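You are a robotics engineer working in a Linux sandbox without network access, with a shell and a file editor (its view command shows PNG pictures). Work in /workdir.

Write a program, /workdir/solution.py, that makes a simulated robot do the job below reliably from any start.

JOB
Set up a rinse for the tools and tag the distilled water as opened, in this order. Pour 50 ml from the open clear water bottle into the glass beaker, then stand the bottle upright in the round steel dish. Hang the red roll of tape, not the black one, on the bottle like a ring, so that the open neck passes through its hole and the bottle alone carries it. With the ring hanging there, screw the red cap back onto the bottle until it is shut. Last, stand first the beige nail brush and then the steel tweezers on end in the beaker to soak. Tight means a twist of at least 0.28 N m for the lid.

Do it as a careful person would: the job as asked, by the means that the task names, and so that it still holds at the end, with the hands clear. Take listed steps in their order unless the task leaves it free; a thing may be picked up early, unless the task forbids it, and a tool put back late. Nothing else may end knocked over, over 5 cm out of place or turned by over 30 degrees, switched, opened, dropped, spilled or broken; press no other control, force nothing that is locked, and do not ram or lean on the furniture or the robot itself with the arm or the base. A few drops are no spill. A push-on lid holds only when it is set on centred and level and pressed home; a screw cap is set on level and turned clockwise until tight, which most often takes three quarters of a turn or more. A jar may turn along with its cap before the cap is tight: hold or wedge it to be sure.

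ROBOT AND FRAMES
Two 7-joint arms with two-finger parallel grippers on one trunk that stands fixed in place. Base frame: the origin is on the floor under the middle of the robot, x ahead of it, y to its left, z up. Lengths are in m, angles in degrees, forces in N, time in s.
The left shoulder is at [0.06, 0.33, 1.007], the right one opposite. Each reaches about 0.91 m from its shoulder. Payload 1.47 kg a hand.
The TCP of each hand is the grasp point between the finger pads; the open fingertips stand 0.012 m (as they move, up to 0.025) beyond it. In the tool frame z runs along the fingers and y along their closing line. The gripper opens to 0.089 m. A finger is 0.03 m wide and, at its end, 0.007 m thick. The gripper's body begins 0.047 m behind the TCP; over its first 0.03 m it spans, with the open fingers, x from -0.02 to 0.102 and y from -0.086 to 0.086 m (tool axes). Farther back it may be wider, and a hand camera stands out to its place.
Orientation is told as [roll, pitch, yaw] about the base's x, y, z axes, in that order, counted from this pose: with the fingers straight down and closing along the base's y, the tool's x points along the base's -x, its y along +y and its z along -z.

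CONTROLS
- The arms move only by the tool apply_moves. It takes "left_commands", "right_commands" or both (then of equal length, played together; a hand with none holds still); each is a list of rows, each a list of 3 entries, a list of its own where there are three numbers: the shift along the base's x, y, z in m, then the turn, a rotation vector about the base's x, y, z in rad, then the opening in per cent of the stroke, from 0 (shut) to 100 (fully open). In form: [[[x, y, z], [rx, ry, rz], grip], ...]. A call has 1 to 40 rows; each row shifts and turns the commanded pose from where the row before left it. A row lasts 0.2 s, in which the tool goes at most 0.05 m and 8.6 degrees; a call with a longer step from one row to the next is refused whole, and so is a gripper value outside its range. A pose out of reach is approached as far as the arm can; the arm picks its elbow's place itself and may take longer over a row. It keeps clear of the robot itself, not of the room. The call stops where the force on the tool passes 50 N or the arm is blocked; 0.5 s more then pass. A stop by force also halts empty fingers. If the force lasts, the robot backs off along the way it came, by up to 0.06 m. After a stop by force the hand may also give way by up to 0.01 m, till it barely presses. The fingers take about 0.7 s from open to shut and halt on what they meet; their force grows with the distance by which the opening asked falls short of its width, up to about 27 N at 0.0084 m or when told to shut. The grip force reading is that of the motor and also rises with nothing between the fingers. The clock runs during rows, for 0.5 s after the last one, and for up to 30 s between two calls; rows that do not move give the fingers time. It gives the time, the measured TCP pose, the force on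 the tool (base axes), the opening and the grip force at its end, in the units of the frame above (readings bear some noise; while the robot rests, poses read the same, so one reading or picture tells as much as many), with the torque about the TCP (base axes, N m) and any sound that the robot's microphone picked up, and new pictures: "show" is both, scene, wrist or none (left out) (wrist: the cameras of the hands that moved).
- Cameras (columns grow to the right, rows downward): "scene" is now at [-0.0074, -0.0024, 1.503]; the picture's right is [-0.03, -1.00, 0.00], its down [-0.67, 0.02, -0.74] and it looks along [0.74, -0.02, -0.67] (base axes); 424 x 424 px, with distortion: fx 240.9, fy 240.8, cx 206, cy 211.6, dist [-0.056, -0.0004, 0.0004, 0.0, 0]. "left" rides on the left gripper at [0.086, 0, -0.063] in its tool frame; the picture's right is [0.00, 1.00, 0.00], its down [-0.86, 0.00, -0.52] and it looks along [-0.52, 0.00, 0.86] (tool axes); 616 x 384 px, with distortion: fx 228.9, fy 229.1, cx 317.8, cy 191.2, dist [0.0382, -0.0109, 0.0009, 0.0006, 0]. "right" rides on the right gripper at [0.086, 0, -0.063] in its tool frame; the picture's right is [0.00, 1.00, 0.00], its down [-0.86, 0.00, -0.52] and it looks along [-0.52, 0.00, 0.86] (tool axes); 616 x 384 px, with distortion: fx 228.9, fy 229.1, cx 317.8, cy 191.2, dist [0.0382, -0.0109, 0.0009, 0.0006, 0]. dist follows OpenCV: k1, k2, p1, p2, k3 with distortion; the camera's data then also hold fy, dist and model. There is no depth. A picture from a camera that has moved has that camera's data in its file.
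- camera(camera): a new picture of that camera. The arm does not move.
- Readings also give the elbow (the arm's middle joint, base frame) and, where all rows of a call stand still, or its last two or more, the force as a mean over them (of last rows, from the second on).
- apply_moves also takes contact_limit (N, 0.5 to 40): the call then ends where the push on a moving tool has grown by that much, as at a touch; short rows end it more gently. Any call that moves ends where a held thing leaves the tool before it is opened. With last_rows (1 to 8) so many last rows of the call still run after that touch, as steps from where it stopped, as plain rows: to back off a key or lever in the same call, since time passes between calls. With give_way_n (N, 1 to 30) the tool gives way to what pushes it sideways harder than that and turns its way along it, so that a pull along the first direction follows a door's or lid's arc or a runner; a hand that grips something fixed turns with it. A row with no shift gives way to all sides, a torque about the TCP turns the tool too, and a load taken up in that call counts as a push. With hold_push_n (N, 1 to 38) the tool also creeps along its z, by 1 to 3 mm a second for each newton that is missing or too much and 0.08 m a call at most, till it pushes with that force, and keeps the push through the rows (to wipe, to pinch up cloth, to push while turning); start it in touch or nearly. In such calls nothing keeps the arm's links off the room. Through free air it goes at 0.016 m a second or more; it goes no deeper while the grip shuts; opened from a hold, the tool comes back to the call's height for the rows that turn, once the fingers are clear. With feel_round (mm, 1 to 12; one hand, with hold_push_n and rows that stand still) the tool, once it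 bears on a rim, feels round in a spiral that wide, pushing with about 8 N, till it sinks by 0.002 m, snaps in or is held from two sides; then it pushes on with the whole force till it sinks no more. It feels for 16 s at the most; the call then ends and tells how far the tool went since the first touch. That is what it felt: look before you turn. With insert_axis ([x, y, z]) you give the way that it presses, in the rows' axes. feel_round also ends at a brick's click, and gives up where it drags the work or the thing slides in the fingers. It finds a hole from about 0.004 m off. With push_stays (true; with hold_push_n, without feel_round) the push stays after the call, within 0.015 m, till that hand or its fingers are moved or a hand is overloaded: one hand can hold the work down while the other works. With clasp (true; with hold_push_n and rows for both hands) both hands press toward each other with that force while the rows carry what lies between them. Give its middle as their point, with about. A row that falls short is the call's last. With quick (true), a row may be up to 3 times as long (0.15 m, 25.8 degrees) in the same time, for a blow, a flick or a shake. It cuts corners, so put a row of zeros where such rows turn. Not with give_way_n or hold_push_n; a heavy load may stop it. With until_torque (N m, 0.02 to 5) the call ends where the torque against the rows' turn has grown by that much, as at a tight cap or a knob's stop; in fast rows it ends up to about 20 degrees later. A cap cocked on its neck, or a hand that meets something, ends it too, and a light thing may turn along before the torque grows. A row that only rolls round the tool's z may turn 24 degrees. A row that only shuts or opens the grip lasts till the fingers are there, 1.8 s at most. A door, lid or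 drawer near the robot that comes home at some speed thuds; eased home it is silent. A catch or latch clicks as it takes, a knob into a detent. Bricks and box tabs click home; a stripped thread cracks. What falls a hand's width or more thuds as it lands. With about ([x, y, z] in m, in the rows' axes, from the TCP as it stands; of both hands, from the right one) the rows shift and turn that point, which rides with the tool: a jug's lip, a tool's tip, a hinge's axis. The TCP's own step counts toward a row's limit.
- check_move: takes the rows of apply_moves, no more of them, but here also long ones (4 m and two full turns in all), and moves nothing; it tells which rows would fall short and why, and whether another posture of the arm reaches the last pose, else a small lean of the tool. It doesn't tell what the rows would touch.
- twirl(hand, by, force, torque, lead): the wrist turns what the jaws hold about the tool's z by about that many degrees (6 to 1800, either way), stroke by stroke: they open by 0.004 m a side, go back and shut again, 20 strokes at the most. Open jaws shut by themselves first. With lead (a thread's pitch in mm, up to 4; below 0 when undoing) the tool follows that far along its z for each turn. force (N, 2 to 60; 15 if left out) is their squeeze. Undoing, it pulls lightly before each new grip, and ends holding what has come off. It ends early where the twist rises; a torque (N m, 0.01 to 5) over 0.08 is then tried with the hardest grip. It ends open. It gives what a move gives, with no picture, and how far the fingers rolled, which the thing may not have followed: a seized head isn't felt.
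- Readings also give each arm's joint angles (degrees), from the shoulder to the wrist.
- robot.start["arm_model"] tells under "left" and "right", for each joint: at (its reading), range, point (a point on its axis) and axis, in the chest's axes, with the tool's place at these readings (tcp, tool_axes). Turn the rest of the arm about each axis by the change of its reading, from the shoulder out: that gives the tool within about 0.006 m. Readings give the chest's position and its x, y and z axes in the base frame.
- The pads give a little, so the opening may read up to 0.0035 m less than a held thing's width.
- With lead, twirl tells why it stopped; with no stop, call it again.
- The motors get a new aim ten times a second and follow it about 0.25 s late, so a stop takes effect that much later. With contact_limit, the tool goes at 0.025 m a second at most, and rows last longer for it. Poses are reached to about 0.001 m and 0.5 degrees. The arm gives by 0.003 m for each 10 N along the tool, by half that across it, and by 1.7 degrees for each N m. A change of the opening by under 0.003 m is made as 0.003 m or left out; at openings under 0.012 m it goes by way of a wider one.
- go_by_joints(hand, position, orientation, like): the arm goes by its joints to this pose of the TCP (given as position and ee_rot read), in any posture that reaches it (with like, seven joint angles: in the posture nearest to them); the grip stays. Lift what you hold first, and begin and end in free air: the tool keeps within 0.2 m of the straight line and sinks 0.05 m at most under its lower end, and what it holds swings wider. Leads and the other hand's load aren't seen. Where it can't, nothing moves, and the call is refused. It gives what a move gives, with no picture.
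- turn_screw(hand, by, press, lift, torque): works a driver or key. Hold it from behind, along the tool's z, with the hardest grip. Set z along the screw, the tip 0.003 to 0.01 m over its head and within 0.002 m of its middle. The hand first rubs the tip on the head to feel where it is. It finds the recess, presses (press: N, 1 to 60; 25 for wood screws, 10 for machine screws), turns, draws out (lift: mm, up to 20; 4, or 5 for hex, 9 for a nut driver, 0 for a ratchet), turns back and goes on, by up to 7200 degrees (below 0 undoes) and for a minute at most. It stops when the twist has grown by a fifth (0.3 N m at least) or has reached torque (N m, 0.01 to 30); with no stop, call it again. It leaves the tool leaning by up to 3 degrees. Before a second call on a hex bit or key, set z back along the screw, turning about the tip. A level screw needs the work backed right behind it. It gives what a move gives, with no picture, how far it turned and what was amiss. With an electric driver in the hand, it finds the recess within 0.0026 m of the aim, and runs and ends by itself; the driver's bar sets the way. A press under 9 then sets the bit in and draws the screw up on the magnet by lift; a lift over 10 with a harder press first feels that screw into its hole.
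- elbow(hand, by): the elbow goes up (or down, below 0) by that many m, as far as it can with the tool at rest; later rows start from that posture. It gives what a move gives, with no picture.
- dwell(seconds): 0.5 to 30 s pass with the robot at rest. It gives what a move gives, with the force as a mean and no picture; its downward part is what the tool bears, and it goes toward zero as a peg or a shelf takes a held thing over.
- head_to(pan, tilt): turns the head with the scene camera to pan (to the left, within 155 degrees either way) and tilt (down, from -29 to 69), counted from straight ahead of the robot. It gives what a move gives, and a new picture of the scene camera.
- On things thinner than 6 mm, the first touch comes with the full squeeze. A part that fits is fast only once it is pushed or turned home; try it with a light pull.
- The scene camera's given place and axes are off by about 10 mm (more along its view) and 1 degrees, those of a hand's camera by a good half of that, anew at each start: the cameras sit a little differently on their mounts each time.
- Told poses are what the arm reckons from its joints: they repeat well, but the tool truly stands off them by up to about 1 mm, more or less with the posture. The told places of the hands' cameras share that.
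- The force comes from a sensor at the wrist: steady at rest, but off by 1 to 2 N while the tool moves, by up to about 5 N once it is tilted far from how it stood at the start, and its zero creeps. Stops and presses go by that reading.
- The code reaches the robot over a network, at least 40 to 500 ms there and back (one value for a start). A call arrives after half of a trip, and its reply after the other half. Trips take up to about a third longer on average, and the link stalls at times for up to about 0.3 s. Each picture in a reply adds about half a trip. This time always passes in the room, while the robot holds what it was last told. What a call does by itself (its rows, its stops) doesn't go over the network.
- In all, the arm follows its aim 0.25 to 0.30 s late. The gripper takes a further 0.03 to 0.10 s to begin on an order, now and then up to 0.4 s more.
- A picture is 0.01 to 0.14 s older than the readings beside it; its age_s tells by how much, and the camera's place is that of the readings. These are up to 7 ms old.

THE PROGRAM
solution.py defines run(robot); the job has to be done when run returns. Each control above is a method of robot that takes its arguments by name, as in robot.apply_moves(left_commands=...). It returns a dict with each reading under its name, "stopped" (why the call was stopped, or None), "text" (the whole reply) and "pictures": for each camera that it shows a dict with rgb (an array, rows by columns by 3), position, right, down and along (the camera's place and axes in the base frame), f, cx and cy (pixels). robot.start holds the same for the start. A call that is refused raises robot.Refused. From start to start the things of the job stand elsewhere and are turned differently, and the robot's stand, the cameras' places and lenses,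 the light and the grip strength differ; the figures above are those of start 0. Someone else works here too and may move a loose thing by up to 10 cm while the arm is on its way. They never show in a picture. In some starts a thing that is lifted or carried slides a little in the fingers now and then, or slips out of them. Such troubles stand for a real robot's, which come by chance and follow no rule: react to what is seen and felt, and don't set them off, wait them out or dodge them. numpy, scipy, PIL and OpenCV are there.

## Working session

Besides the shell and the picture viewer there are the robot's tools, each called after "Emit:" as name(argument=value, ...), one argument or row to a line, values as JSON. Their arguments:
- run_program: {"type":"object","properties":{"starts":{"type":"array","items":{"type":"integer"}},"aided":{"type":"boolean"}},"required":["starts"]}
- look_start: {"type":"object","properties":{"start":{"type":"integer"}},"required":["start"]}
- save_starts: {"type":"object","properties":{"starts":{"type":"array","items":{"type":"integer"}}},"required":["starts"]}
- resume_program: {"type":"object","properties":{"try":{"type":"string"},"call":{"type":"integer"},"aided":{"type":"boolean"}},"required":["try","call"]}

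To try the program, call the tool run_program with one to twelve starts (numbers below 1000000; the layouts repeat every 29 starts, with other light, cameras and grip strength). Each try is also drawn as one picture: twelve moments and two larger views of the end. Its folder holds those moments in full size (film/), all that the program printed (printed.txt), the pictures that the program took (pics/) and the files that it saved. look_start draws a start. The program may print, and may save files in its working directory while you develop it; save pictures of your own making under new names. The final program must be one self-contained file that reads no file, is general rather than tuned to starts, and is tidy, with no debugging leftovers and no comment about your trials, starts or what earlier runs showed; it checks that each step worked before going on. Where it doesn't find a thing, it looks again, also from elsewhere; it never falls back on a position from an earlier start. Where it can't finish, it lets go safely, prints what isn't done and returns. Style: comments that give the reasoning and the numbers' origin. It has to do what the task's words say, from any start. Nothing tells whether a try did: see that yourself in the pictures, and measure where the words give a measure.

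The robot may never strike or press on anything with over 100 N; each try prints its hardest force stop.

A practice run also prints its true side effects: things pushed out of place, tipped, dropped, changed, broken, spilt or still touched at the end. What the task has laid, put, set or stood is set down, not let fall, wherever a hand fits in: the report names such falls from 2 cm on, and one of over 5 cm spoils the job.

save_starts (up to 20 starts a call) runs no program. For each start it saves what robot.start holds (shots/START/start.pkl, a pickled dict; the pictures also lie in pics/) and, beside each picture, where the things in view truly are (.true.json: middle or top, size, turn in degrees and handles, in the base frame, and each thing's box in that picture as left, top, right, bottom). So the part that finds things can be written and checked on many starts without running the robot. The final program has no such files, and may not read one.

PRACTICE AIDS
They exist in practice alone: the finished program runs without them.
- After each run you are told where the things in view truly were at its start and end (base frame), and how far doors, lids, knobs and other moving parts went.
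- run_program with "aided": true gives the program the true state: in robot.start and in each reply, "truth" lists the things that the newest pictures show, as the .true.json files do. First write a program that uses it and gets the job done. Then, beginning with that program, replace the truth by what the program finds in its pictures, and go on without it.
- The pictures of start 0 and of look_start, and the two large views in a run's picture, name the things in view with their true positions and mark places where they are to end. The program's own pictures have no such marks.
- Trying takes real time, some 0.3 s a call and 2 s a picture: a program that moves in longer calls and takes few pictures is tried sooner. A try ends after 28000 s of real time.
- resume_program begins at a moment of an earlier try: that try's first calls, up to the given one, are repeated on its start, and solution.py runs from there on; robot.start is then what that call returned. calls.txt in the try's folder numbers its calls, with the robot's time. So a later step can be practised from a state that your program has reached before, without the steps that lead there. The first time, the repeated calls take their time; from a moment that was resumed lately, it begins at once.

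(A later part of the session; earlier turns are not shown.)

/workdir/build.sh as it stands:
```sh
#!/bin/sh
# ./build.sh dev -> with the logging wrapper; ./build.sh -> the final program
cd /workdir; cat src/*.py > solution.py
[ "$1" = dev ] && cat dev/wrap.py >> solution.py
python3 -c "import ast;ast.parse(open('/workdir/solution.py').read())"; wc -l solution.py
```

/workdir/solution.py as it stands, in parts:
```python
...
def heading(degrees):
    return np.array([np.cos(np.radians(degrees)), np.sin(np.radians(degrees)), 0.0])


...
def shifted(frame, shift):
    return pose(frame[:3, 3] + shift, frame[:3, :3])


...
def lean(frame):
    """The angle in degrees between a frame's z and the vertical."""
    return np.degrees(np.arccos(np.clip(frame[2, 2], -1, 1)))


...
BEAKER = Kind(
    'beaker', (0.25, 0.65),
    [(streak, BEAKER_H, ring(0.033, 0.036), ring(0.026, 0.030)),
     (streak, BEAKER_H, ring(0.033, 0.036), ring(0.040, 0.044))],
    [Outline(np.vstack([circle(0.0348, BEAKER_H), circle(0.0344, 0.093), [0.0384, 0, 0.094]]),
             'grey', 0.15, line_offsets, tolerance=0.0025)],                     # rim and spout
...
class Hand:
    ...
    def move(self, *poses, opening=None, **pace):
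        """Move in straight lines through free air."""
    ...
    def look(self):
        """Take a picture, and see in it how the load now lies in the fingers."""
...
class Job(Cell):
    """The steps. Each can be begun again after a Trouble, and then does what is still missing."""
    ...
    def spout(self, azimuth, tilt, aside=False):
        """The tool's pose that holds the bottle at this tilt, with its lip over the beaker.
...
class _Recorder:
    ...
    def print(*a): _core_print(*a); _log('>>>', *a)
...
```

View /workdir/v/a.png

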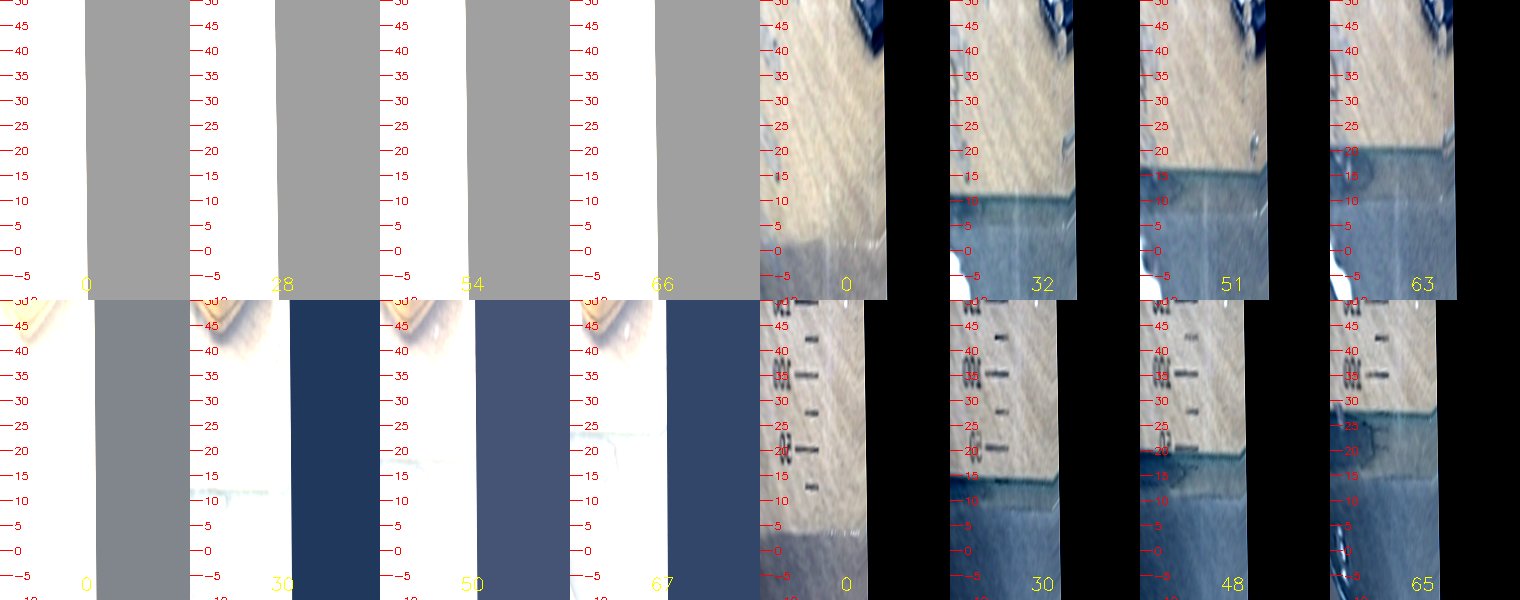

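```bash
cd /workdir/dev; export OMP_NUM_THREADS=1 OPENBLAS_NUM_THREADS=1; sed -i "s/print(d\[-3:\],.*/print(d[-3:])/" t84.py; python3 t84.py '022*'
```

```text
rt1
   88.9 t67 q -9223372036854775808 -9223372036854775808 -9223372036854775808 -9223372036854775808 -9223372036854775808 -9223372036854775808 -9223372036854775808 -9223372036854775808 -9223372036854775808 -9223372036854775808 -9223372036854775808 -9223372036854775808 | f -9223372036854775808 -9223372036854775808 -9223372036854775808 -9223372036854775808 -9223372036854775808 -9223372036854775808 -9223372036854775808 -9223372036854775808 -9223372036854775808 -9223372036854775808 -9223372036854775808 -9223372036854775808
   92.6 t83 q -9223372036854775808 -9223372036854775808 -9223372036854775808 -9223372036854775808 -9223372036854775808 -9223372036854775808 -9223372036854775808 -9223372036854775808 -9223372036854775808 -9223372036854775808 -9223372036854775808 -9223372036854775808 | f -9223372036854775808 -9223372036854775808 -9223372036854775808 -9223372036854775808 -9223372036854775808 -9223372036854775808 -9223372036854775808 -9223372036854775808 -9223372036854775808 -9223372036854775808 -9223372036854775808 -9223372036854775808
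   88.6 t99 q -9223372036854775808 -9223372036854775808 -9223372036854775808 -9223372036854775808 -9223372036854775808 -9223372036854775808 -9223372036854775808 -9223372036854775808 | f -9223372036854775808 -9223372036854775808 -9223372036854775808 -9223372036854775808 -9223372036854775808 -9223372036854775808 -9223372036854775808 -9223372036854775808
   88.9 t114 q -9223372036854775808 -9223372036854775808 -9223372036854775808 -9223372036854775808 -9223372036854775808 -9223372036854775808 -9223372036854775808 -9223372036854775808 -9223372036854775808 -9223372036854775808 -9223372036854775808 -9223372036854775808 | f -9223372036854775808 -9223372036854775808 -9223372036854775808 -9223372036854775808 -9223372036854775808 -9223372036854775808 -9223372036854775808 -9223372036854775808 -9223372036854775808 -9223372036854775808 -9223372036854775808 -9223372036854775808
   93.2 t130 q -9223372036854775808 -9223372036854775808 -9223372036854775808 -9223372036854775808 | f -9223372036854775808 -9223372036854775808 -9223372036854775808 -9223372036854775808
   93.6 t136 q -9223372036854775808 -9223372036854775808 -9223372036854775808 -9223372036854775808 -9223372036854775808 -9223372036854775808 | f -9223372036854775808 -9223372036854775808 -9223372036854775808 -9223372036854775808 -9223372036854775808 -9223372036854775808
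   89.1 t144 q -9223372036854775808 -9223372036854775808 -9223372036854775808 -9223372036854775808 -9223372036854775808 -9223372036854775808 -9223372036854775808 -9223372036854775808 | f -9223372036854775808 -9223372036854775808 -9223372036854775808 -9223372036854775808 -9223372036854775808 -9223372036854775808 -9223372036854775808 -9223372036854775808
   88.7 t158 q -9223372036854775808 -9223372036854775808 -9223372036854775808 -9223372036854775808 -9223372036854775808 -9223372036854775808 -9223372036854775808 -9223372036854775808 -9223372036854775808 -9223372036854775808 -9223372036854775808 -9223372036854775808 | f -9223372036854775808 -9223372036854775808 -9223372036854775808 -9223372036854775808 -9223372036854775808 -9223372036854775808 -9223372036854775808 -9223372036854775808 -9223372036854775808 -9223372036854775808 -9223372036854775808 -9223372036854775808
   94.1 t175 q -9223372036854775808 -9223372036854775808 -9223372036854775808 | f -9223372036854775808 -9223372036854775808 -9223372036854775808
   88.6 t180 q -9223372036854775808 -9223372036854775808 -9223372036854775808 -9223372036854775808 -9223372036854775808 -9223372036854775808 -9223372036854775808 -9223372036854775808 | f -9223372036854775808 -9223372036854775808 -9223372036854775808 -9223372036854775808 -9223372036854775808 -9223372036854775808 -9223372036854775808 -9223372036854775808
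rt2
   88.9 t62 q -9223372036854775808 -9223372036854775808 -9223372036854775808 -9223372036854775808 -9223372036854775808 -9223372036854775808 -9223372036854775808 -9223372036854775808 -9223372036854775808 -9223372036854775808 -9223372036854775808 -9223372036854775808 | f -9223372036854775808 -9223372036854775808 -9223372036854775808 -9223372036854775808 -9223372036854775808 -9223372036854775808 -9223372036854775808 -9223372036854775808 -9223372036854775808 -9223372036854775808 -9223372036854775808 -9223372036854775808
   92.5 t76 q -9223372036854775808 -9223372036854775808 -9223372036854775808 -9223372036854775808 | f -9223372036854775808 -9223372036854775808 -9223372036854775808 -9223372036854775808
   93.1 t81 q -9223372036854775808 -9223372036854775808 -9223372036854775808 -9223372036854775808 -9223372036854775808 -9223372036854775808 -9223372036854775808 -9223372036854775808 | f -9223372036854775808 -9223372036854775808 -9223372036854775808 -9223372036854775808 -9223372036854775808 -9223372036854775808 -9223372036854775808 -9223372036854775808
   88.9 t90 q -9223372036854775808 -9223372036854775808 -9223372036854775808 -9223372036854775808 -9223372036854775808 -9223372036854775808 -9223372036854775808 -9223372036854775808 | f -9223372036854775808 -9223372036854775808 -9223372036854775808 -9223372036854775808 -9223372036854775808 -9223372036854775808 -9223372036854775808 -9223372036854775808
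   88.9 t103 q -9223372036854775808 -9223372036854775808 -9223372036854775808 -9223372036854775808 -9223372036854775808 -9223372036854775808 -9223372036854775808 -9223372036854775808 -9223372036854775808 -9223372036854775808 -9223372036854775808 -9223372036854775808 | f -9223372036854775808 -9223372036854775808 -9223372036854775808 -9223372036854775808 -9223372036854775808 -9223372036854775808 -9223372036854775808 -9223372036854775808 -9223372036854775808 -9223372036854775808 -9223372036854775808 -9223372036854775808
   93.8 t117 q -9223372036854775808 -9223372036854775808 -9223372036854775808 -9223372036854775808 -9223372036854775808 | f -9223372036854775808 -9223372036854775808 -9223372036854775808 -9223372036854775808 -9223372036854775808
   88.7 t124 q -9223372036854775808 -9223372036854775808 -9223372036854775808 -9223372036854775808 -9223372036854775808 -9223372036854775808 -9223372036854775808 -9223372036854775808 | f -9223372036854775808 -9223372036854775808 -9223372036854775808 -9223372036854775808 -9223372036854775808 -9223372036854775808 -9223372036854775808 -9223372036854775808
   88.9 t137 q -9223372036854775808 -9223372036854775808 -9223372036854775808 -9223372036854775808 -9223372036854775808 -9223372036854775808 -9223372036854775808 -9223372036854775808 -9223372036854775808 -9223372036854775808 -9223372036854775808 -9223372036854775808 | f -9223372036854775808 -9223372036854775808 -9223372036854775808 -9223372036854775808 -9223372036854775808 -9223372036854775808 -9223372036854775808 -9223372036854775808 -9223372036854775808 -9223372036854775808 -9223372036854775808 -9223372036854775808
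   94.0 t151 q -9223372036854775808 -9223372036854775808 -9223372036854775808 -9223372036854775808 | f -9223372036854775808 -9223372036854775808 -9223372036854775808 -9223372036854775808
   94.6 t156 q -9223372036854775808 | f -9223372036854775808
   88.9 t158 q -9223372036854775808 -9223372036854775808 -9223372036854775808 -9223372036854775808 -9223372036854775808 -9223372036854775808 -9223372036854775808 -9223372036854775808 | f -9223372036854775808 -9223372036854775808 -9223372036854775808 -9223372036854775808 -9223372036854775808 -9223372036854775808 -9223372036854775808 -9223372036854775808
rt3
   88.9 t62 q -9223372036854775808 -9223372036854775808 -9223372036854775808 -9223372036854775808 -9223372036854775808 -9223372036854775808 -9223372036854775808 -9223372036854775808 -9223372036854775808 -9223372036854775808 -9223372036854775808 -9223372036854775808 | f -9223372036854775808 -9223372036854775808 -9223372036854775808 -9223372036854775808 -9223372036854775808 -9223372036854775808 -9223372036854775808 -9223372036854775808 -9223372036854775808 -9223372036854775808 -9223372036854775808 -9223372036854775808
   92.6 t77 q -9223372036854775808 -9223372036854775808 -9223372036854775808 -9223372036854775808 -9223372036854775808 | f -9223372036854775808 -9223372036854775808 -9223372036854775808 -9223372036854775808 -9223372036854775808
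   92.6 t83 q -9223372036854775808 -9223372036854775808 -9223372036854775808 -9223372036854775808 | f -9223372036854775808 -9223372036854775808 -9223372036854775808 -9223372036854775808
   92.9 t88 q -9223372036854775808 -9223372036854775808 | f -9223372036854775808 -9223372036854775808
   89.2 t91 q -9223372036854775808 -9223372036854775808 -9223372036854775808 -9223372036854775808 -9223372036854775808 -9223372036854775808 -9223372036854775808 -9223372036854775808 | f -9223372036854775808 -9223372036854775808 -9223372036854775808 -9223372036854775808 -9223372036854775808 -9223372036854775808 -9223372036854775808 -9223372036854775808
   88.9 t104 q -9223372036854775808 -9223372036854775808 -9223372036854775808 -9223372036854775808 -9223372036854775808 -9223372036854775808 -9223372036854775808 -9223372036854775808 -9223372036854775808 -9223372036854775808 -9223372036854775808 -9223372036854775808 | f -9223372036854775808 -9223372036854775808 -9223372036854775808 -9223372036854775808 -9223372036854775808 -9223372036854775808 -9223372036854775808 -9223372036854775808 -9223372036854775808 -9223372036854775808 -9223372036854775808 -9223372036854775808
   93.3 t118 q -9223372036854775808 -9223372036854775808 -9223372036854775808 -9223372036854775808 | f -9223372036854775808 -9223372036854775808 -9223372036854775808 -9223372036854775808
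   93.9 t123 q -9223372036854775808 -9223372036854775808 -9223372036854775808 | f -9223372036854775808 -9223372036854775808 -9223372036854775808
   89.0 t127 q -9223372036854775808 -9223372036854775808 -9223372036854775808 -9223372036854775808 -9223372036854775808 -9223372036854775808 -9223372036854775808 -9223372036854775808 | f -9223372036854775808 -9223372036854775808 -9223372036854775808 -9223372036854775808 -9223372036854775808 -9223372036854775808 -9223372036854775808 -9223372036854775808
   89.1 t140 q -9223372036854775808 -9223372036854775808 -9223372036854775808 -9223372036854775808 -9223372036854775808 -9223372036854775808 -9223372036854775808 -9223372036854775808 -9223372036854775808 -9223372036854775808 -9223372036854775808 -9223372036854775808 | f -9223372036854775808 -9223372036854775808 -9223372036854775808 -9223372036854775808 -9223372036854775808 -9223372036854775808 -9223372036854775808 -9223372036854775808 -9223372036854775808 -9223372036854775808 -9223372036854775808 -9223372036854775808
   93.8 t154 q -9223372036854775808 -9223372036854775808 -9223372036854775808 -9223372036854775808 | f -9223372036854775808 -9223372036854775808 -9223372036854775808 -9223372036854775808
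   94.4 t159 q -9223372036854775808 -9223372036854775808 -9223372036854775808 -9223372036854775808 -9223372036854775808 -9223372036854775808 | f -9223372036854775808 -9223372036854775808 -9223372036854775808 -9223372036854775808 -9223372036854775808 -9223372036854775808
   94.4 t166 q -9223372036854775808 -9223372036854775808 -9223372036854775808 -9223372036854775808 -9223372036854775808 | f -9223372036854775808 -9223372036854775808 -9223372036854775808 -9223372036854775808 -9223372036854775808
   89.0 t172 q -9223372036854775808 -9223372036854775808 -9223372036854775808 -9223372036854775808 -9223372036854775808 -9223372036854775808 -9223372036854775808 -9223372036854775808 | f -9223372036854775808 -9223372036854775808 -9223372036854775808 -9223372036854775808 -9223372036854775808 -9223372036854775808 -9223372036854775808 -9223372036854775808
rt4
   88.8 t82 q -9223372036854775808 -9223372036854775808 -9223372036854775808 -9223372036854775808 -9223372036854775808 -9223372036854775808 -9223372036854775808 -9223372036854775808 -9223372036854775808 -9223372036854775808 -9223372036854775808 -9223372036854775808 | f -9223372036854775808 -9223372036854775808 -9223372036854775808 -9223372036854775808 -9223372036854775808 -9223372036854775808 -9223372036854775808 -9223372036854775808 -9223372036854775808 -9223372036854775808 -9223372036854775808 -9223372036854775808
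   92.5 t103 q -9223372036854775808 -9223372036854775808 -9223372036854775808 -9223372036854775808 | f -9223372036854775808 -9223372036854775808 -9223372036854775808 -9223372036854775808
   93.0 t110 q -9223372036854775808 -9223372036854775808 -9223372036854775808 -9223372036854775808 | f -9223372036854775808 -9223372036854775808 -9223372036854775808 -9223372036854775808
   93.4 t118 q -9223372036854775808 | f -9223372036854775808
   88.5 t121 q -9223372036854775808 -9223372036854775808 -9223372036854775808 -9223372036854775808 -9223372036854775808 -9223372036854775808 -9223372036854775808 -9223372036854775808 | f -9223372036854775808 -9223372036854775808 -9223372036854775808 -9223372036854775808 -9223372036854775808 -9223372036854775808 -9223372036854775808 -9223372036854775808
   88.9 t140 q -9223372036854775808 -9223372036854775808 -9223372036854775808 -9223372036854775808 -9223372036854775808 -9223372036854775808 -9223372036854775808 -9223372036854775808 -9223372036854775808 -9223372036854775808 -9223372036854775808 -9223372036854775808 | f -9223372036854775808 -9223372036854775808 -9223372036854775808 -9223372036854775808 -9223372036854775808 -9223372036854775808 -9223372036854775808 -9223372036854775808 -9223372036854775808 -9223372036854775808 -9223372036854775808 -9223372036854775808
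   92.9 t162 q -9223372036854775808 -9223372036854775808 -9223372036854775808 -9223372036854775808 | f -9223372036854775808 -9223372036854775808 -9223372036854775808 -9223372036854775808
   93.7 t170 q -9223372036854775808 -9223372036854775808 -9223372036854775808 -9223372036854775808 -9223372036854775808 | f -9223372036854775808 -9223372036854775808 -9223372036854775808 -9223372036854775808 -9223372036854775808
   88.5 t179 q -9223372036854775808 -9223372036854775808 -9223372036854775808 -9223372036854775808 -9223372036854775808 -9223372036854775808 -9223372036854775808 -9223372036854775808 | f -9223372036854775808 -9223372036854775808 -9223372036854775808 -9223372036854775808 -9223372036854775808 -9223372036854775808 -9223372036854775808 -9223372036854775808
   88.6 t198 q -9223372036854775808 -9223372036854775808 -9223372036854775808 -9223372036854775808 -9223372036854775808 -9223372036854775808 -9223372036854775808 -9223372036854775808 -9223372036854775808 -9223372036854775808 -9223372036854775808 -9223372036854775808 | f -9223372036854775808 -9223372036854775808 -9223372036854775808 -9223372036854775808 -9223372036854775808 -9223372036854775808 -9223372036854775808 -9223372036854775808 -9223372036854775808 -9223372036854775808 -9223372036854775808 -9223372036854775808
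   93.9 t219 q -9223372036854775808 -9223372036854775808 -9223372036854775808 -9223372036854775808 | f -9223372036854775808 -9223372036854775808 -9223372036854775808 -9223372036854775808
   94.9 t226 q -9223372036854775808 -9223372036854775808 -9223372036854775808 -9223372036854775808 -9223372036854775808 -9223372036854775808 -9223372036854775808 -9223372036854775808 | f -9223372036854775808 -9223372036854775808 -9223372036854775808 -9223372036854775808 -9223372036854775808 -9223372036854775808 -9223372036854775808 -9223372036854775808
   88.6 t240 q -9223372036854775808 -9223372036854775808 -9223372036854775808 -9223372036854775808 -9223372036854775808 -9223372036854775808 -9223372036854775808 -9223372036854775808 | f -9223372036854775808 -9223372036854775808 -9223372036854775808 -9223372036854775808 -9223372036854775808 -9223372036854775808 -9223372036854775808 -9223372036854775808/workdir/dev/t84.py:11: RuntimeWarning: Mean of empty slice.
  s,t,ti,q,f=np.array(rows).T; q=(q[s==0].mean()-q)/ML; f=(f[s==0].mean()-f)/ML
numpy/_core/_methods.py:144: RuntimeWarning: invalid value encountered in scalar divide
  ret = ret.dtype.type(ret / rcount)
/workdir/dev/t84.py:16: RuntimeWarning: invalid value encountered in cast
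  else: print(f'   {ti[s==k][0]:.1f} t{t[s==k][0]:.0f} q',*Q.round().astype(int),'| f',*F.round().astype(int))
```

```bash
cd /workdir/dev; export OMP_NUM_THREADS=1 OPENBLAS_NUM_THREADS=1; sed -i "s/s==0/s==s[0]/g" t84.py; python3 t84.py '022_start4' | cut -c1-150; grep -c . ../runs/022_start4/log.txt; grep '_gauge/move' ../runs/022_start4/log.txt | cut -c1-130 | sed 's/persist.pour._let_run2.//'
```

```text
rt4
   88.8 t82 q 7 -3 -12 4 -2 2 -2 -3 -3 -2 8 4 | f 4 4 4 3 0 -2 -2 -6 -4 -1 3 1
   92.5 t103 q 1 -4 0 10 | f -13 -7 -2 0
   93.0 t110 q 19 18 18 23 | f 12 14 15 16
   93.4 t118 q 35 | f 28
   88.5 t121 q 28 31 27 21 30 30 25 31 | f 26 28 27 26 25 28 28 27
   88.9 t140 q 36 30 31 31 27 36 40 29 37 29 31 31 | f 28 25 27 28 33 31 30 31 30 30 28 28
   92.9 t162 q 34 29 41 35 | f 17 19 21 25
   93.7 t170 q 42 41 51 46 49 | f 26 29 30 37 40
   88.5 t179 q 55 48 48 52 44 54 50 43 | f 71 72 71 74 71 72 73 71
   88.6 t198 q 59 51 60 60 55 62 55 56 50 50 55 60 | f 71 72 75 74 73 75 75 75 75 71 71 73
   93.9 t219 q 54 44 45 49 | f 66 65 65 67
   94.9 t226 q 56 60 65 63 67 63 64 72 | f 69 74 81 79 84 83 84 84
   88.6 t240 q 66 67 76 67 66 73 73 73 | f 103 103 101 102 105 102 107 105
342
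33 75.9 _gauge/move r (505.9,74.3,877.7) x^88.5 w69.6 F[0.0,0.2,-2.3] q[30,26,2,133,150,72,-82]
36 80.2 _gauge/move r (545.7,144.5,875.9) x^88.8 w69.6 F[0.0,0.2,-2.4] q[34,35,4,117,154,63,-81]
71 134.6 _gauge/move r (505.7,74.6,877.1) x^88.4 w69.6 F[0.2,0.4,-2.1] q[30,26,3,133,150,72,-83]
74 139.0 _gauge/move r (544.6,144.5,875.5) x^89.0 w69.6 F[0.1,-0.1,-2.2] q[34,35,3,117,154,64,-81]
108 192.3 _gauge/move r (504.9,74.9,876.6) x^88.5 w69.6 F[0.2,0.3,-2.1] q[31,26,2,133,150,72,-82]
111 196.4 _gauge/move r (545.1,145.0,876.3) x^88.6 w69.6 F[0.5,0.3,-1.9] q[34,35,4,117,155,63,-82]
148 253.6 _gauge/move r (505.2,74.3,876.6) x^88.4 w69.6 F[0.1,0.5,-1.7] q[30,26,2,133,150,72,-83]
151 257.9 _gauge/move r (543.8,145.4,876.1) x^88.5 w69.6 F[0.2,0.2,-1.8] q[33,35,4,117,154,64,-82]
```

```bash
cd /workdir; cat > dev/e_gauge.py <<'E'

# ---- experiment: pictures of the water's level from the pouring hand
_let_run = Job.let_run
_streams = []
_Stream = Stream
def Stream(*a): _streams.append(_Stream(*a)); return _streams[-1]
def _gauge(self, azimuth, rest):
    h = self.right
    h.move(self.spout(azimuth, 80), self.spout(azimuth, 70), step=0.02, degrees=3)
    h.move(shifted(self.spout(azimuth, 70), 0.04 * heading(azimuth + 90) - 0.095 * heading(azimuth)), step=0.015)
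    h.look()
    h.move(self.spout(azimuth, 70), self.spout(azimuth, 80), self.spout(azimuth, rest), step=0.015, degrees=3)
def _let_run2(self, azimuth, rest, onset):
    global AMOUNT
    h = self.right
    print('GAUGE', self.places[BEAKER][:3, 3].round(5).tolist())
    _gauge(self, azimuth, rest)
    AMOUNT = 42
    _let_run(self, azimuth, rest, onset)
    _gauge(self, azimuth, rest); print('EST', round(self.poured, 1))
    s = _streams[-1]; eq = np.average(s.onset + s.out / s.per_degree, weights=s.weights)
    for head in (12, 20, 8, 16):
        h.move(self.spout(azimuth, eq + head / 27), degrees=3); a, t = lean(h.thing), self.readings['t']
        h.move(self.spout(azimuth, rest), degrees=3); print('DIP', round(eq, 2), head, round(a, 2), round(self.readings['t'] - t, 2))
        _gauge(self, azimuth, rest); eq += head / 4 / 27
    raise SystemExit
Job.let_run = _let_run2
_r = _core_run
def _core_run(robot):
    try: _r(robot)
    except SystemExit: pass
E
./build.sh dev; cat dev/e_gauge.py >> solution.py
```

```text
2281 solution.py
```

Emit:
run_program(
  starts=[5,6,7,8,9,10,11,3],
)

```text
start 5: the program ran to its end; ended at 160 s after 99 calls; force stops 0; side effects: bottle tipped; bottle is still touched; picture: runs/023_start5/film.png
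truly, at the start (base frame, m): distilled water bottle middle [0.594, -0.027, 0.871], turned -105.0 degrees; lab beaker middle [0.607, -0.194, 0.797], turned 9.0 degrees; parts dish top [0.665, 0.17, 0.764], turned -90.0 degrees; insulating tape middle [0.677, 0.324, 0.759], turned -172.0 degrees; nail brush middle [0.714, -0.285, 0.767], turned -81.0 degrees; beaker top [0.609, -0.194, 0.754], turned 9.0 degrees; tweezers middle [0.596, -0.114, 0.754], turned -161.0 degrees
truly, at the end (base frame, m): distilled water bottle middle [0.504, -0.127, 0.878], turned -123.0 degrees; lab beaker middle [0.607, -0.194, 0.797], turned 9.0 degrees; parts dish top [0.665, 0.17, 0.764], turned -90.0 degrees; insulating tape middle [0.677, 0.324, 0.759], turned -172.0 degrees; nail brush middle [0.714, -0.285, 0.767], turned -81.0 degrees; beaker top [0.609, -0.194, 0.754], turned 9.0 degrees; tweezers middle [0.596, -0.114, 0.754], turned -161.0 degrees; lid middle [0.57, 0.07, 0.761], turned -90.0 degrees; memory chip middle [0.779, -0.039, 0.753], turned -102.0 degrees; memory chip middle [0.784, 0.012, 0.753], turned -66.0 degrees; memory chip middle [0.822, -0.012, 0.753], turned -128.0 degrees; steel parts dish middle [0.665, 0.17, 0.771], turned -90.0 degrees; solder wick middle [0.795, 0.064, 0.754], turned -115.0 degrees; memory chip middle [0.866, -0.034, 0.753], turned -27.0 degrees; battery tester middle [0.875, -0.262, 0.769], turned -90.0 degrees; tester dial middle [0.878, -0.276, 0.788], turned to 0.0 degrees (shut 0.0, open 180.0)
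truly, parts that move: soldering station switch turns from 0 (shut) to 44 (open) degrees: -0 at the start, -0 to -0 on the way, -0 at the end; copy socket lever turns from 0 (shut) to 80 (open) degrees: 0 at the start, 0 to 0 on the way, 0 at the end; copy socket jaw slides from 0 (shut) to 5 (open) mm: 0 at the start, 0 to 0 on the way, 0 at the end; tester bay spring slides from 0 (shut) to 4 (open) mm: -0 at the start, -0 to -0 on the way, -0 at the end; second charger bay spring slides from 0 (shut) to 4 (open) mm: -0 at the start, -0 to -0 on the way, -0 at the end; tester dial turns from 0 (shut) to 180 (open) degrees: 0 at the start, 0 to 0 on the way, 0 at the end; write button slides from 0 (shut) to 3 (open) mm: -0 at the start, -0 to -0 on the way, -0 at the end
GAUGE [0.60853, -0.19433, 0.75]
EST 44.1
DIP 93.18 12 93.92 1.2
DIP 93.29 20 94.02 1.2
DIP 93.47 8 94.02 1.2
DIP 93.55 16 94.12 1.2

start 6: the program ran to its end; ended at 163 s after 106 calls; force stops 0; side effects: bottle tipped; bottle is still touched; picture: runs/023_start6/film.png
truly, at the start (base frame, m): distilled water bottle middle [0.559, -0.009, 0.871], turned 107.0 degrees; lab beaker middle [0.721, -0.216, 0.797], turned 83.0 degrees; parts dish top [0.665, 0.22, 0.764], turned -90.0 degrees; insulating tape middle [0.658, 0.349, 0.759], turned 99.0 degrees; nail brush middle [0.688, -0.467, 0.767], turned 56.0 degrees; beaker top [0.721, -0.214, 0.754], turned 83.0 degrees; tweezers middle [0.608, -0.321, 0.754], turned 74.0 degrees; lid middle [0.57, 0.12, 0.761], turned -90.0 degrees
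truly, at the end (base frame, m): distilled water bottle middle [0.638, -0.117, 0.882], turned 41.0 degrees; lab beaker middle [0.721, -0.216, 0.797], turned 83.0 degrees; parts dish top [0.665, 0.22, 0.764], turned -90.0 degrees; insulating tape middle [0.658, 0.349, 0.759], turned 99.0 degrees; nail brush middle [0.688, -0.467, 0.767], turned 56.0 degrees; tweezers middle [0.608, -0.321, 0.754], turned 74.0 degrees; copy socket lever middle [0.867, -0.104, 0.804], turned to 0.0 degrees (shut 0.0, open 80.0); memory chip middle [0.779, 0.011, 0.753], turned -102.0 degrees; copy socket jaw middle [0.869, -0.073, 0.79], slid to 0.0 (shut 0.0, open 0.005); tester dial middle [0.878, -0.226, 0.788], turned to 0.0 degrees (shut 0.0, open 180.0); battery tester middle [0.875, -0.212, 0.769], turned -90.0 degrees; write button middle [0.896, -0.089, 0.784], slid to -0.0 (shut 0.0, open 0.003); memory chip middle [0.784, 0.062, 0.753], turned -66.0 degrees; memory chip middle [0.822, 0.038, 0.753], turned -128.0 degrees; check button middle [0.896, -0.051, 0.784], slid to -0.0 (shut 0.0, open 0.003); memory chip middle [0.866, 0.016, 0.753], turned -27.0 degrees
truly, parts that move: soldering station switch turns from 0 (shut) to 44 (open) degrees: -0 at the start, -0 to -0 on the way, -0 at the end; copy socket lever turns from 0 (shut) to 80 (open) degrees: 0 at the start, 0 to 0 on the way, 0 at the end; copy socket jaw slides from 0 (shut) to 5 (open) mm: 0 at the start, 0 to 0 on the way, 0 at the end; tester dial turns from 0 (shut) to 180 (open) degrees: 0 at the start, 0 to 0 on the way, 0 at the end; tester bay spring slides from 0 (shut) to 4 (open) mm: -0 at the start, -0 to -0 on the way, -0 at the end; write button slides from 0 (shut) to 3 (open) mm: -0 at the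 start, -0 to -0 on the way, -0 at the end; check button slides from 0 (shut) to 3 (open) mm: -0 at the start, -0 to -0 on the way, -0 at the end
GAUGE [0.72195, -0.21579, 0.75]
EST 40.5
DIP 93.32 12 93.81 1.2
DIP 93.43 20 94.11 1.2
DIP 93.62 8 94.01 1.2
DIP 93.69 16 94.41 1.2

start 7: the program ran to its end; ended at 179 s after 99 calls; force stops 0; side effects: bottle tipped; bottle is still touched; picture: runs/023_start7/film.png
truly, at the start (base frame, m): distilled water bottle middle [0.685, 0.06, 0.871], turned -135.0 degrees; lab beaker middle [0.552, -0.054, 0.797], turned -38.0 degrees; parts dish top [0.665, 0.22, 0.764], turned -90.0 degrees; insulating tape middle [0.626, 0.557, 0.759], turned -130.0 degrees; nail brush middle [0.603, -0.191, 0.767], turned 47.0 degrees; tweezers middle [0.556, -0.5, 0.754], turned 53.0 degrees
truly, at the end (base frame, m): distilled water bottle middle [0.427, -0.034, 0.879], turned -100.0 degrees; lab beaker middle [0.552, -0.054, 0.797], turned -38.0 degrees; parts dish top [0.665, 0.22, 0.764], turned -90.0 degrees; insulating tape middle [0.626, 0.557, 0.759], turned -130.0 degrees; nail brush middle [0.603, -0.191, 0.767], turned 47.0 degrees; lid middle [0.57, 0.12, 0.761], turned -90.0 degrees; steel parts dish middle [0.665, 0.22, 0.771], turned -90.0 degrees; insulating tape middle [0.625, 0.46, 0.759], turned -90.0 degrees; solder wick middle [0.795, 0.114, 0.754], turned -115.0 degrees; copy socket jaw middle [0.869, -0.073, 0.79], slid to 0.0 (shut 0.0, open 0.005); circuit board middle [0.806, 0.178, 0.76], turned -114.0 degrees; memory chip middle [0.866, 0.016, 0.753], turned -27.0 degrees
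truly, parts that move: soldering station switch turns from 0 (shut) to 44 (open) degrees: -0 at the start, -0 to -0 on the way, -0 at the end; copy socket jaw slides from 0 (shut) to 5 (open) mm: 0 at the start, 0 to 0 on the way, 0 at the end; tester dial turns from 0 (shut) to 180 (open) degrees: 0 at the start, 0 to 0 on the way, 0 at the end; first charger bay spring slides from 0 (shut) to 4 (open) mm: -0 at the start, -0 to -0 on the way, -0 at the end; tester bay spring slides from 0 (shut) to 4 (open) mm: -0 at the start, -0 to -0 on the way, -0 at the end; second charger bay spring slides from 0 (shut) to 4 (open) mm: -0 at the start, -0 to -0 on the way, -0 at the end; check button slides from 0 (shut) to 3 (open) mm: -0 at the start, -0 to -0 on the way, -0 at the end; write button slides from 0 (shut) to 3 (open) mm: -0 at the start, -0 to -0 on the way, -0 at the end
GAUGE [0.55148, -0.05524, 0.75]
EST 45.6
DIP 93.15 12 93.9 1.4
DIP 93.26 20 94.1 1.4
DIP 93.44 8 93.8 1.5
DIP 93.52 16 94.3 1.4

start 8: the program ran to its end; ended at 177 s after 97 calls; force stops 0; side effects: bottle tipped; bottle is still touched; picture: runs/023_start8/film.png
truly, at the start (base frame, m): distilled water bottle middle [0.681, 0.039, 0.871], turned 18.0 degrees; lab beaker middle [0.64, -0.087, 0.797], turned 5.0 degrees; parts dish top [0.568, 0.272, 0.764], turned 85.0 degrees; insulating tape middle [0.538, 0.565, 0.759], turned -29.0 degrees; nail brush middle [0.68, -0.348, 0.767], turned -157.0 degrees; beaker top [0.642, -0.087, 0.754], turned 5.0 degrees; tweezers middle [0.549, -0.351, 0.754], turned -175.0 degrees; lid middle [0.57, 0.12, 0.761], turned -90.0 degrees; steel parts dish middle [0.568, 0.272, 0.771], turned 85.0 degrees
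truly, at the end (base frame, m): distilled water bottle middle [0.545, -0.009, 0.883], turned 46.0 degrees; lab beaker middle [0.64, -0.087, 0.797], turned 5.0 degrees; parts dish top [0.568, 0.272, 0.764], turned 85.0 degrees; insulating tape middle [0.538, 0.565, 0.759], turned -29.0 degrees; nail brush middle [0.68, -0.348, 0.767], turned -157.0 degrees; tweezers middle [0.549, -0.351, 0.754], turned -175.0 degrees; lid middle [0.57, 0.12, 0.761], turned -90.0 degrees; memory chip middle [0.784, 0.062, 0.753], turned -66.0 degrees; memory chip middle [0.822, 0.038, 0.753], turned -128.0 degrees; solder wick middle [0.795, 0.114, 0.754], turned -115.0 degrees; steel parts dish middle [0.568, 0.272, 0.771], turned 85.0 degrees; copy socket jaw middle [0.869, -0.073, 0.79], slid to 0.0 (shut 0.0, open 0.005); memory chip middle [0.866, 0.016, 0.753], turned -27.0 degrees; circuit board middle [0.806, 0.178, 0.76], turned -114.0 degrees; write button middle [0.896, -0.089, 0.784], slid to -0.0 (shut 0.0, open 0.003); eraser timer dial middle [0.898, 0.043, 0.786], turned to 0.0 degrees (shut 0.0, open 270.0)
truly, parts that move: soldering station switch turns from 0 (shut) to 44 (open) degrees: -0 at the start, -0 to -0 on the way, -0 at the end; copy socket jaw slides from 0 (shut) to 5 (open) mm: 0 at the start, 0 to 0 on the way, 0 at the end; tester dial turns from 0 (shut) to 180 (open) degrees: 0 at the start, 0 to 0 on the way, 0 at the end; tester bay spring slides from 0 (shut) to 4 (open) mm: -0 at the start, -0 to -0 on the way, -0 at the end; write button slides from 0 (shut) to 3 (open) mm: -0 at the start, -0 to -0 on the way, -0 at the end; eraser timer dial turns from 0 (shut) to 270 (open) degrees: 0 at the start, 0 to 0 on the way, 0 at the end; copy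 socket lever turns from 0 (shut) to 80 (open) degrees: 0 at the start, 0 to 0 on the way, 0 at the end; check button slides from 0 (shut) to 3 (open) mm: -0 at the start, -0 to -0 on the way, -0 at the end
GAUGE [0.64259, -0.08761, 0.75]
EST 43.9
DIP 93.05 12 93.1 1.5
DIP 93.17 20 94.12 1.5
DIP 93.35 8 93.7 1.4
DIP 93.43 16 94.2 1.4

start 9: the program ran to its end; ended at 181 s after 116 calls; force stops 0; side effects: bottle tipped; bottle is still touched; picture: runs/023_start9/film.png
truly, at the start (base frame, m): distilled water bottle middle [0.621, -0.031, 0.871], turned -87.0 degrees; lab beaker middle [0.696, -0.131, 0.797], turned -85.0 degrees; parts dish top [0.633, 0.213, 0.764], turned 101.0 degrees; insulating tape middle [0.753, 0.376, 0.759], turned 86.0 degrees; nail brush middle [0.726, -0.51, 0.767], turned -160.0 degrees; beaker top [0.696, -0.133, 0.754], turned -85.0 degrees; tweezers middle [0.615, -0.496, 0.754], turned 120.0 degrees
truly, at the end (base frame, m): distilled water bottle middle [0.599, -0.051, 0.88], turned -129.0 degrees; lab beaker middle [0.696, -0.131, 0.797], turned -85.0 degrees; parts dish top [0.633, 0.213, 0.764], turned 101.0 degrees; insulating tape middle [0.753, 0.376, 0.759], turned 86.0 degrees; nail brush middle [0.726, -0.51, 0.767], turned -160.0 degrees; lid middle [0.62, 0.07, 0.761], turned -90.0 degrees; memory chip middle [0.829, -0.039, 0.753], turned -102.0 degrees; memory chip middle [0.834, 0.012, 0.753], turned -66.0 degrees; memory chip middle [0.872, -0.012, 0.753], turned -128.0 degrees; solder wick middle [0.845, 0.064, 0.754], turned -115.0 degrees; steel parts dish middle [0.633, 0.213, 0.771], turned 101.0 degrees; memory chip middle [0.916, -0.034, 0.753], turned -27.0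 degrees; circuit board middle [0.856, 0.128, 0.76], turned -114.0 degrees; check button middle [0.946, -0.101, 0.784], slid to -0.0 (shut 0.0, open 0.003); eraser timer dial middle [0.948, -0.007, 0.786], turned to 0.0 degrees (shut 0.0, open 270.0); case screw middle [0.908, 0.087, 0.753], turned 110.0 degrees
truly, parts that move: copy socket lever turns from 0 (shut) to 80 (open) degrees: 0 at the start, 0 to 0 on the way, 0 at the end; copy socket jaw slides from 0 (shut) to 5 (open) mm: 0 at the start, 0 to 0 on the way, 0 at the end; tester bay spring slides from 0 (shut) to 4 (open) mm: -0 at the start, -0 to -0 on the way, -0 at the end; tester dial turns from 0 (shut) to 180 (open) degrees: 0 at the start, 0 to 0 on the way, 0 at the end; write button slides from 0 (shut) to 3 (open) mm: -0 at the start, -0 to -0 on the way, -0 at the end; check button slides from 0 (shut) to 3 (open) mm: -0 at the start, -0 to -0 on the way, -0 at the end; eraser timer dial turns from 0 (shut) to 270 (open) degrees: 0 at the start, 0 to 0 on the way, 0 at the end
GAUGE [0.6967, -0.1326, 0.75]
EST 44.0
DIP 93.62 12 94.35 1.2
DIP 93.73 20 94.45 1.3
DIP 93.91 8 94.15 1.2
DIP 93.99 16 94.65 1.3

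start 10: the program ran to its end; ended at 174 s after 105 calls; force stops 0; side effects: bottle tipped; bottle is still touched; picture: runs/023_start10/film.png
truly, at the start (base frame, m): distilled water bottle middle [0.645, -0.04, 0.871], turned -133.0 degrees; lab beaker middle [0.686, -0.255, 0.797], turned 112.0 degrees; parts dish top [0.615, 0.17, 0.764], turned -90.0 degrees; insulating tape middle [0.513, 0.524, 0.759], turned -163.0 degrees; nail brush middle [0.501, -0.362, 0.767], turned 159.0 degrees; beaker top [0.685, -0.253, 0.754], turned 112.0 degrees; tweezers middle [0.483, -0.114, 0.754], turned -100.0 degrees
truly, at the end (base frame, m): distilled water bottle middle [0.602, -0.159, 0.879], turned -143.0 degrees; lab beaker middle [0.686, -0.255, 0.797], turned 112.0 degrees; parts dish top [0.615, 0.17, 0.764], turned -90.0 degrees; insulating tape middle [0.513, 0.524, 0.759], turned -163.0 degrees; nail brush middle [0.501, -0.362, 0.767], turned 159.0 degrees; beaker top [0.685, -0.253, 0.754], turned 112.0 degrees; tweezers middle [0.483, -0.114, 0.754], turned -100.0 degrees; memory chip middle [0.729, -0.039, 0.753], turned -102.0 degrees; copy socket lever middle [0.817, -0.154, 0.804], turned to 0.0 degrees (shut 0.0, open 80.0); copy socket jaw middle [0.819, -0.123, 0.79], slid to 0.0 (shut 0.0, open 0.005); write button middle [0.846, -0.139, 0.784], slid to -0.0 (shut 0.0, open 0.003); memory chip middle [0.734, 0.012, 0.753], turned -66.0 degrees; tester dial middle [0.828, -0.276, 0.788], turned to 0.0 degrees (shut 0.0, open 180.0); battery tester middle [0.825, -0.262, 0.769], turned -90.0 degrees; memory chip middle [0.772, -0.012, 0.753], turned -128.0 degrees; check button middle [0.846, -0.101, 0.784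], slid to -0.0 (shut 0.0, open 0.003)
truly, parts that move: soldering station switch turns from 0 (shut) to 44 (open) degrees: -0 at the start, -0 to -0 on the way, -0 at the end; temperature dial turns from 0 (shut) to 270 (open) degrees: 0 at the start, 0 to 0 on the way, 0 at the end; copy socket jaw slides from 0 (shut) to 5 (open) mm: 0 at the start, 0 to 0 on the way, 0 at the end; copy socket lever turns from 0 (shut) to 80 (open) degrees: 0 at the start, 0 to 0 on the way, 0 at the end; write button slides from 0 (shut) to 3 (open) mm: -0 at the start, -0 to -0 on the way, -0 at the end; fume fan switch turns from 0 (shut) to 44 (open) degrees: -0 at the start, -0 to -0 on the way, -0 at the end; tester dial turns from 0 (shut) to 180 (open) degrees: 0 at the start, 0 to 0 on the way, 0 at the end; second charger bay spring slides from 0 (shut) to 4 (open) mm: -0 at the start, -0 to -0 on the way, -0 at the end
GAUGE [0.68623, -0.25232, 0.75]
EST 39.5
DIP 93.2 12 93.71 1.3
DIP 93.31 20 94.01 1.3
DIP 93.49 8 93.82 1.3
DIP 93.57 16 94.1 1.3

start 11: the program ran to its end; ended at 179 s after 98 calls; force stops 0; side effects: bottle tipped; bottle is still touched; picture: runs/023_start11/film.png
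truly, at the start (base frame, m): distilled water bottle middle [0.637, 0.005, 0.871], turned 38.0 degrees; lab beaker middle [0.71, -0.276, 0.797], turned 122.0 degrees; parts dish top [0.665, 0.22, 0.764], turned -90.0 degrees; insulating tape middle [0.526, 0.463, 0.759], turned 78.0 degrees; nail brush middle [0.612, -0.347, 0.767], turned -85.0 degrees; beaker top [0.709, -0.274, 0.754], turned 122.0 degrees; tweezers middle [0.621, -0.142, 0.754], turned -90.0 degrees; lid middle [0.57, 0.12, 0.761], turned -90.0 degrees
truly, at the end (base frame, m): distilled water bottle middle [0.627, -0.179, 0.877], turned 40.0 degrees; lab beaker middle [0.71, -0.276, 0.797], turned 122.0 degrees; parts dish top [0.665, 0.22, 0.764], turned -90.0 degrees; insulating tape middle [0.526, 0.463, 0.759], turned 78.0 degrees; nail brush middle [0.612, -0.347, 0.767], turned -85.0 degrees; beaker top [0.709, -0.274, 0.754], turned 122.0 degrees; tweezers middle [0.621, -0.142, 0.754], turned -90.0 degrees; copy socket lever middle [0.867, -0.104, 0.804], turned to 0.0 degrees (shut 0.0, open 80.0); tester dial middle [0.878, -0.226, 0.788], turned to 0.0 degrees (shut 0.0, open 180.0); battery tester middle [0.875, -0.212, 0.769], turned -90.0 degrees; copy socket jaw middle [0.869, -0.073, 0.79], slid to 0.0 (shut 0.0, open 0.005); memory chip middle [0.779, 0.011, 0.753], turned -102.0 degrees; write button middle [0.896, -0.089, 0.784], slid to -0.0 (shut 0.0, open 0.003); rechargeable battery middle [0.798, -0.406, 0.757], turned -81.0 degrees; check button middle [0.896, -0.051, 0.784], slid to -0.0 (shut 0.0, open 0.003); battery charger middle [0.89, -0.335, 0.769], turned -90.0 degrees
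truly, parts that move: soldering station switch turns from 0 (shut) to 44 (open) degrees: -0 at the start, -0 to -0 on the way, -0 at the end; copy socket jaw slides from 0 (shut) to 5 (open) mm: 0 at the start, 0 to 0 on the way, 0 at the end; tester dial turns from 0 (shut) to 180 (open) degrees: 0 at the start, 0 to 0 on the way, 0 at the end; tester bay spring slides from 0 (shut) to 4 (open) mm: -0 at the start, -0 to -0 on the way, -0 at the end; check button slides from 0 (shut) to 3 (open) mm: -0 at the start, -0 to -0 on the way, -0 at the end; copy socket lever turns from 0 (shut) to 80 (open) degrees: 0 at the start, 0 to 0 on the way, 0 at the end; first charger bay spring slides from 0 (shut) to 4 (open) mm: -0 at the start, -0 to -0 on the way, -0 at the end; write button slides from 0 (shut) to 3 (open) mm: -0 at the start, -0 to -0 on the way, -0 at the end
GAUGE [0.71053, -0.27392, 0.75]
EST 40.8
DIP 93.0 12 93.5 1.4
DIP 93.11 20 93.9 1.4
DIP 93.29 8 93.5 1.4
DIP 93.37 16 93.9 1.4

start 3: the program ran to its end; ended at 154 s after 99 calls; force stops 0; side effects: bottle tipped; bottle is still touched; picture: runs/023_start3/film.png
truly, at the start (base frame, m): distilled water bottle middle [0.567, -0.057, 0.871], turned 170.0 degrees; lab beaker middle [0.731, -0.374, 0.797], turned 38.0 degrees; parts dish top [0.665, 0.17, 0.764], turned -90.0 degrees; insulating tape middle [0.558, 0.295, 0.759], turned -77.0 degrees; nail brush middle [0.688, -0.509, 0.767], turned 111.0 degrees; beaker top [0.732, -0.373, 0.754], turned 38.0 degrees; tweezers middle [0.543, -0.176, 0.754], turned 47.0 degrees; lid middle [0.57, 0.07, 0.761], turned -90.0 degrees
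truly, at the end (base frame, m): distilled water bottle middle [0.668, -0.266, 0.879], turned -153.0 degrees; lab beaker middle [0.731, -0.374, 0.797], turned 38.0 degrees; parts dish top [0.665, 0.17, 0.764], turned -90.0 degrees; insulating tape middle [0.558, 0.295, 0.759], turned -77.0 degrees; nail brush middle [0.688, -0.509, 0.767], turned 111.0 degrees; beaker top [0.732, -0.373, 0.754], turned 38.0 degrees; tweezers middle [0.543, -0.176, 0.754], turned 47.0 degrees; tester bay spring middle [0.816, -0.24, 0.784], slid to -0.0 (shut 0.0, open 0.004); tester dial middle [0.878, -0.276, 0.788], turned to 0.0 degrees (shut 0.0, open 180.0); battery tester middle [0.875, -0.262, 0.769], turned -90.0 degrees; battery charger middle [0.89, -0.385, 0.769], turned -90.0 degrees; memory chip middle [0.779, -0.039, 0.753], turned -102.0 degrees; check button middle [0.896, -0.101, 0.784], slid to -0.0 (shut 0.0, open 0.003); rechargeable battery middle [0.791, -0.534, 0.757], turned -76.0 degrees; chip programmer middle [0.915, -0.125, 0.77], turned -90.0 degrees; memory chip middle [0.822, -0.012, 0.753], turned -128.0 degrees
truly, parts that move: soldering station switch turns from 0 (shut) to 44 (open) degrees: -0 at the start, -0 to -0 on the way, -0 at the end; copy socket jaw slides from 0 (shut) to 5 (open) mm: 0 at the start, 0 to 0 on the way, 0 at the end; tester bay spring slides from 0 (shut) to 4 (open) mm: -0 at the start, -0 to -0 on the way, -0 at the end; tester dial turns from 0 (shut) to 180 (open) degrees: 0 at the start, 0 to 0 on the way, 0 at the end; copy socket lever turns from 0 (shut) to 80 (open) degrees: 0 at the start, 0 to 0 on the way, 0 at the end; contact cleaner bottle trigger turns from 0 (shut) to 20 (open) degrees: -0 at the start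, -0 to -0 on the way, -0 at the end; write button slides from 0 (shut) to 3 (open) mm: -0 at the start, -0 to -0 on the way, -0 at the end; first charger bay spring slides from 0 (shut) to 4 (open) mm: -0 at the start, -0 to -0 on the way, -0 at the end
GAUGE [0.7316, -0.37404, 0.75]
EST 40.2
DIP 93.17 12 93.7 1.2
DIP 93.28 20 94.5 1.2
DIP 93.47 8 93.8 1.2
DIP 93.54 16 94.4 1.2
```

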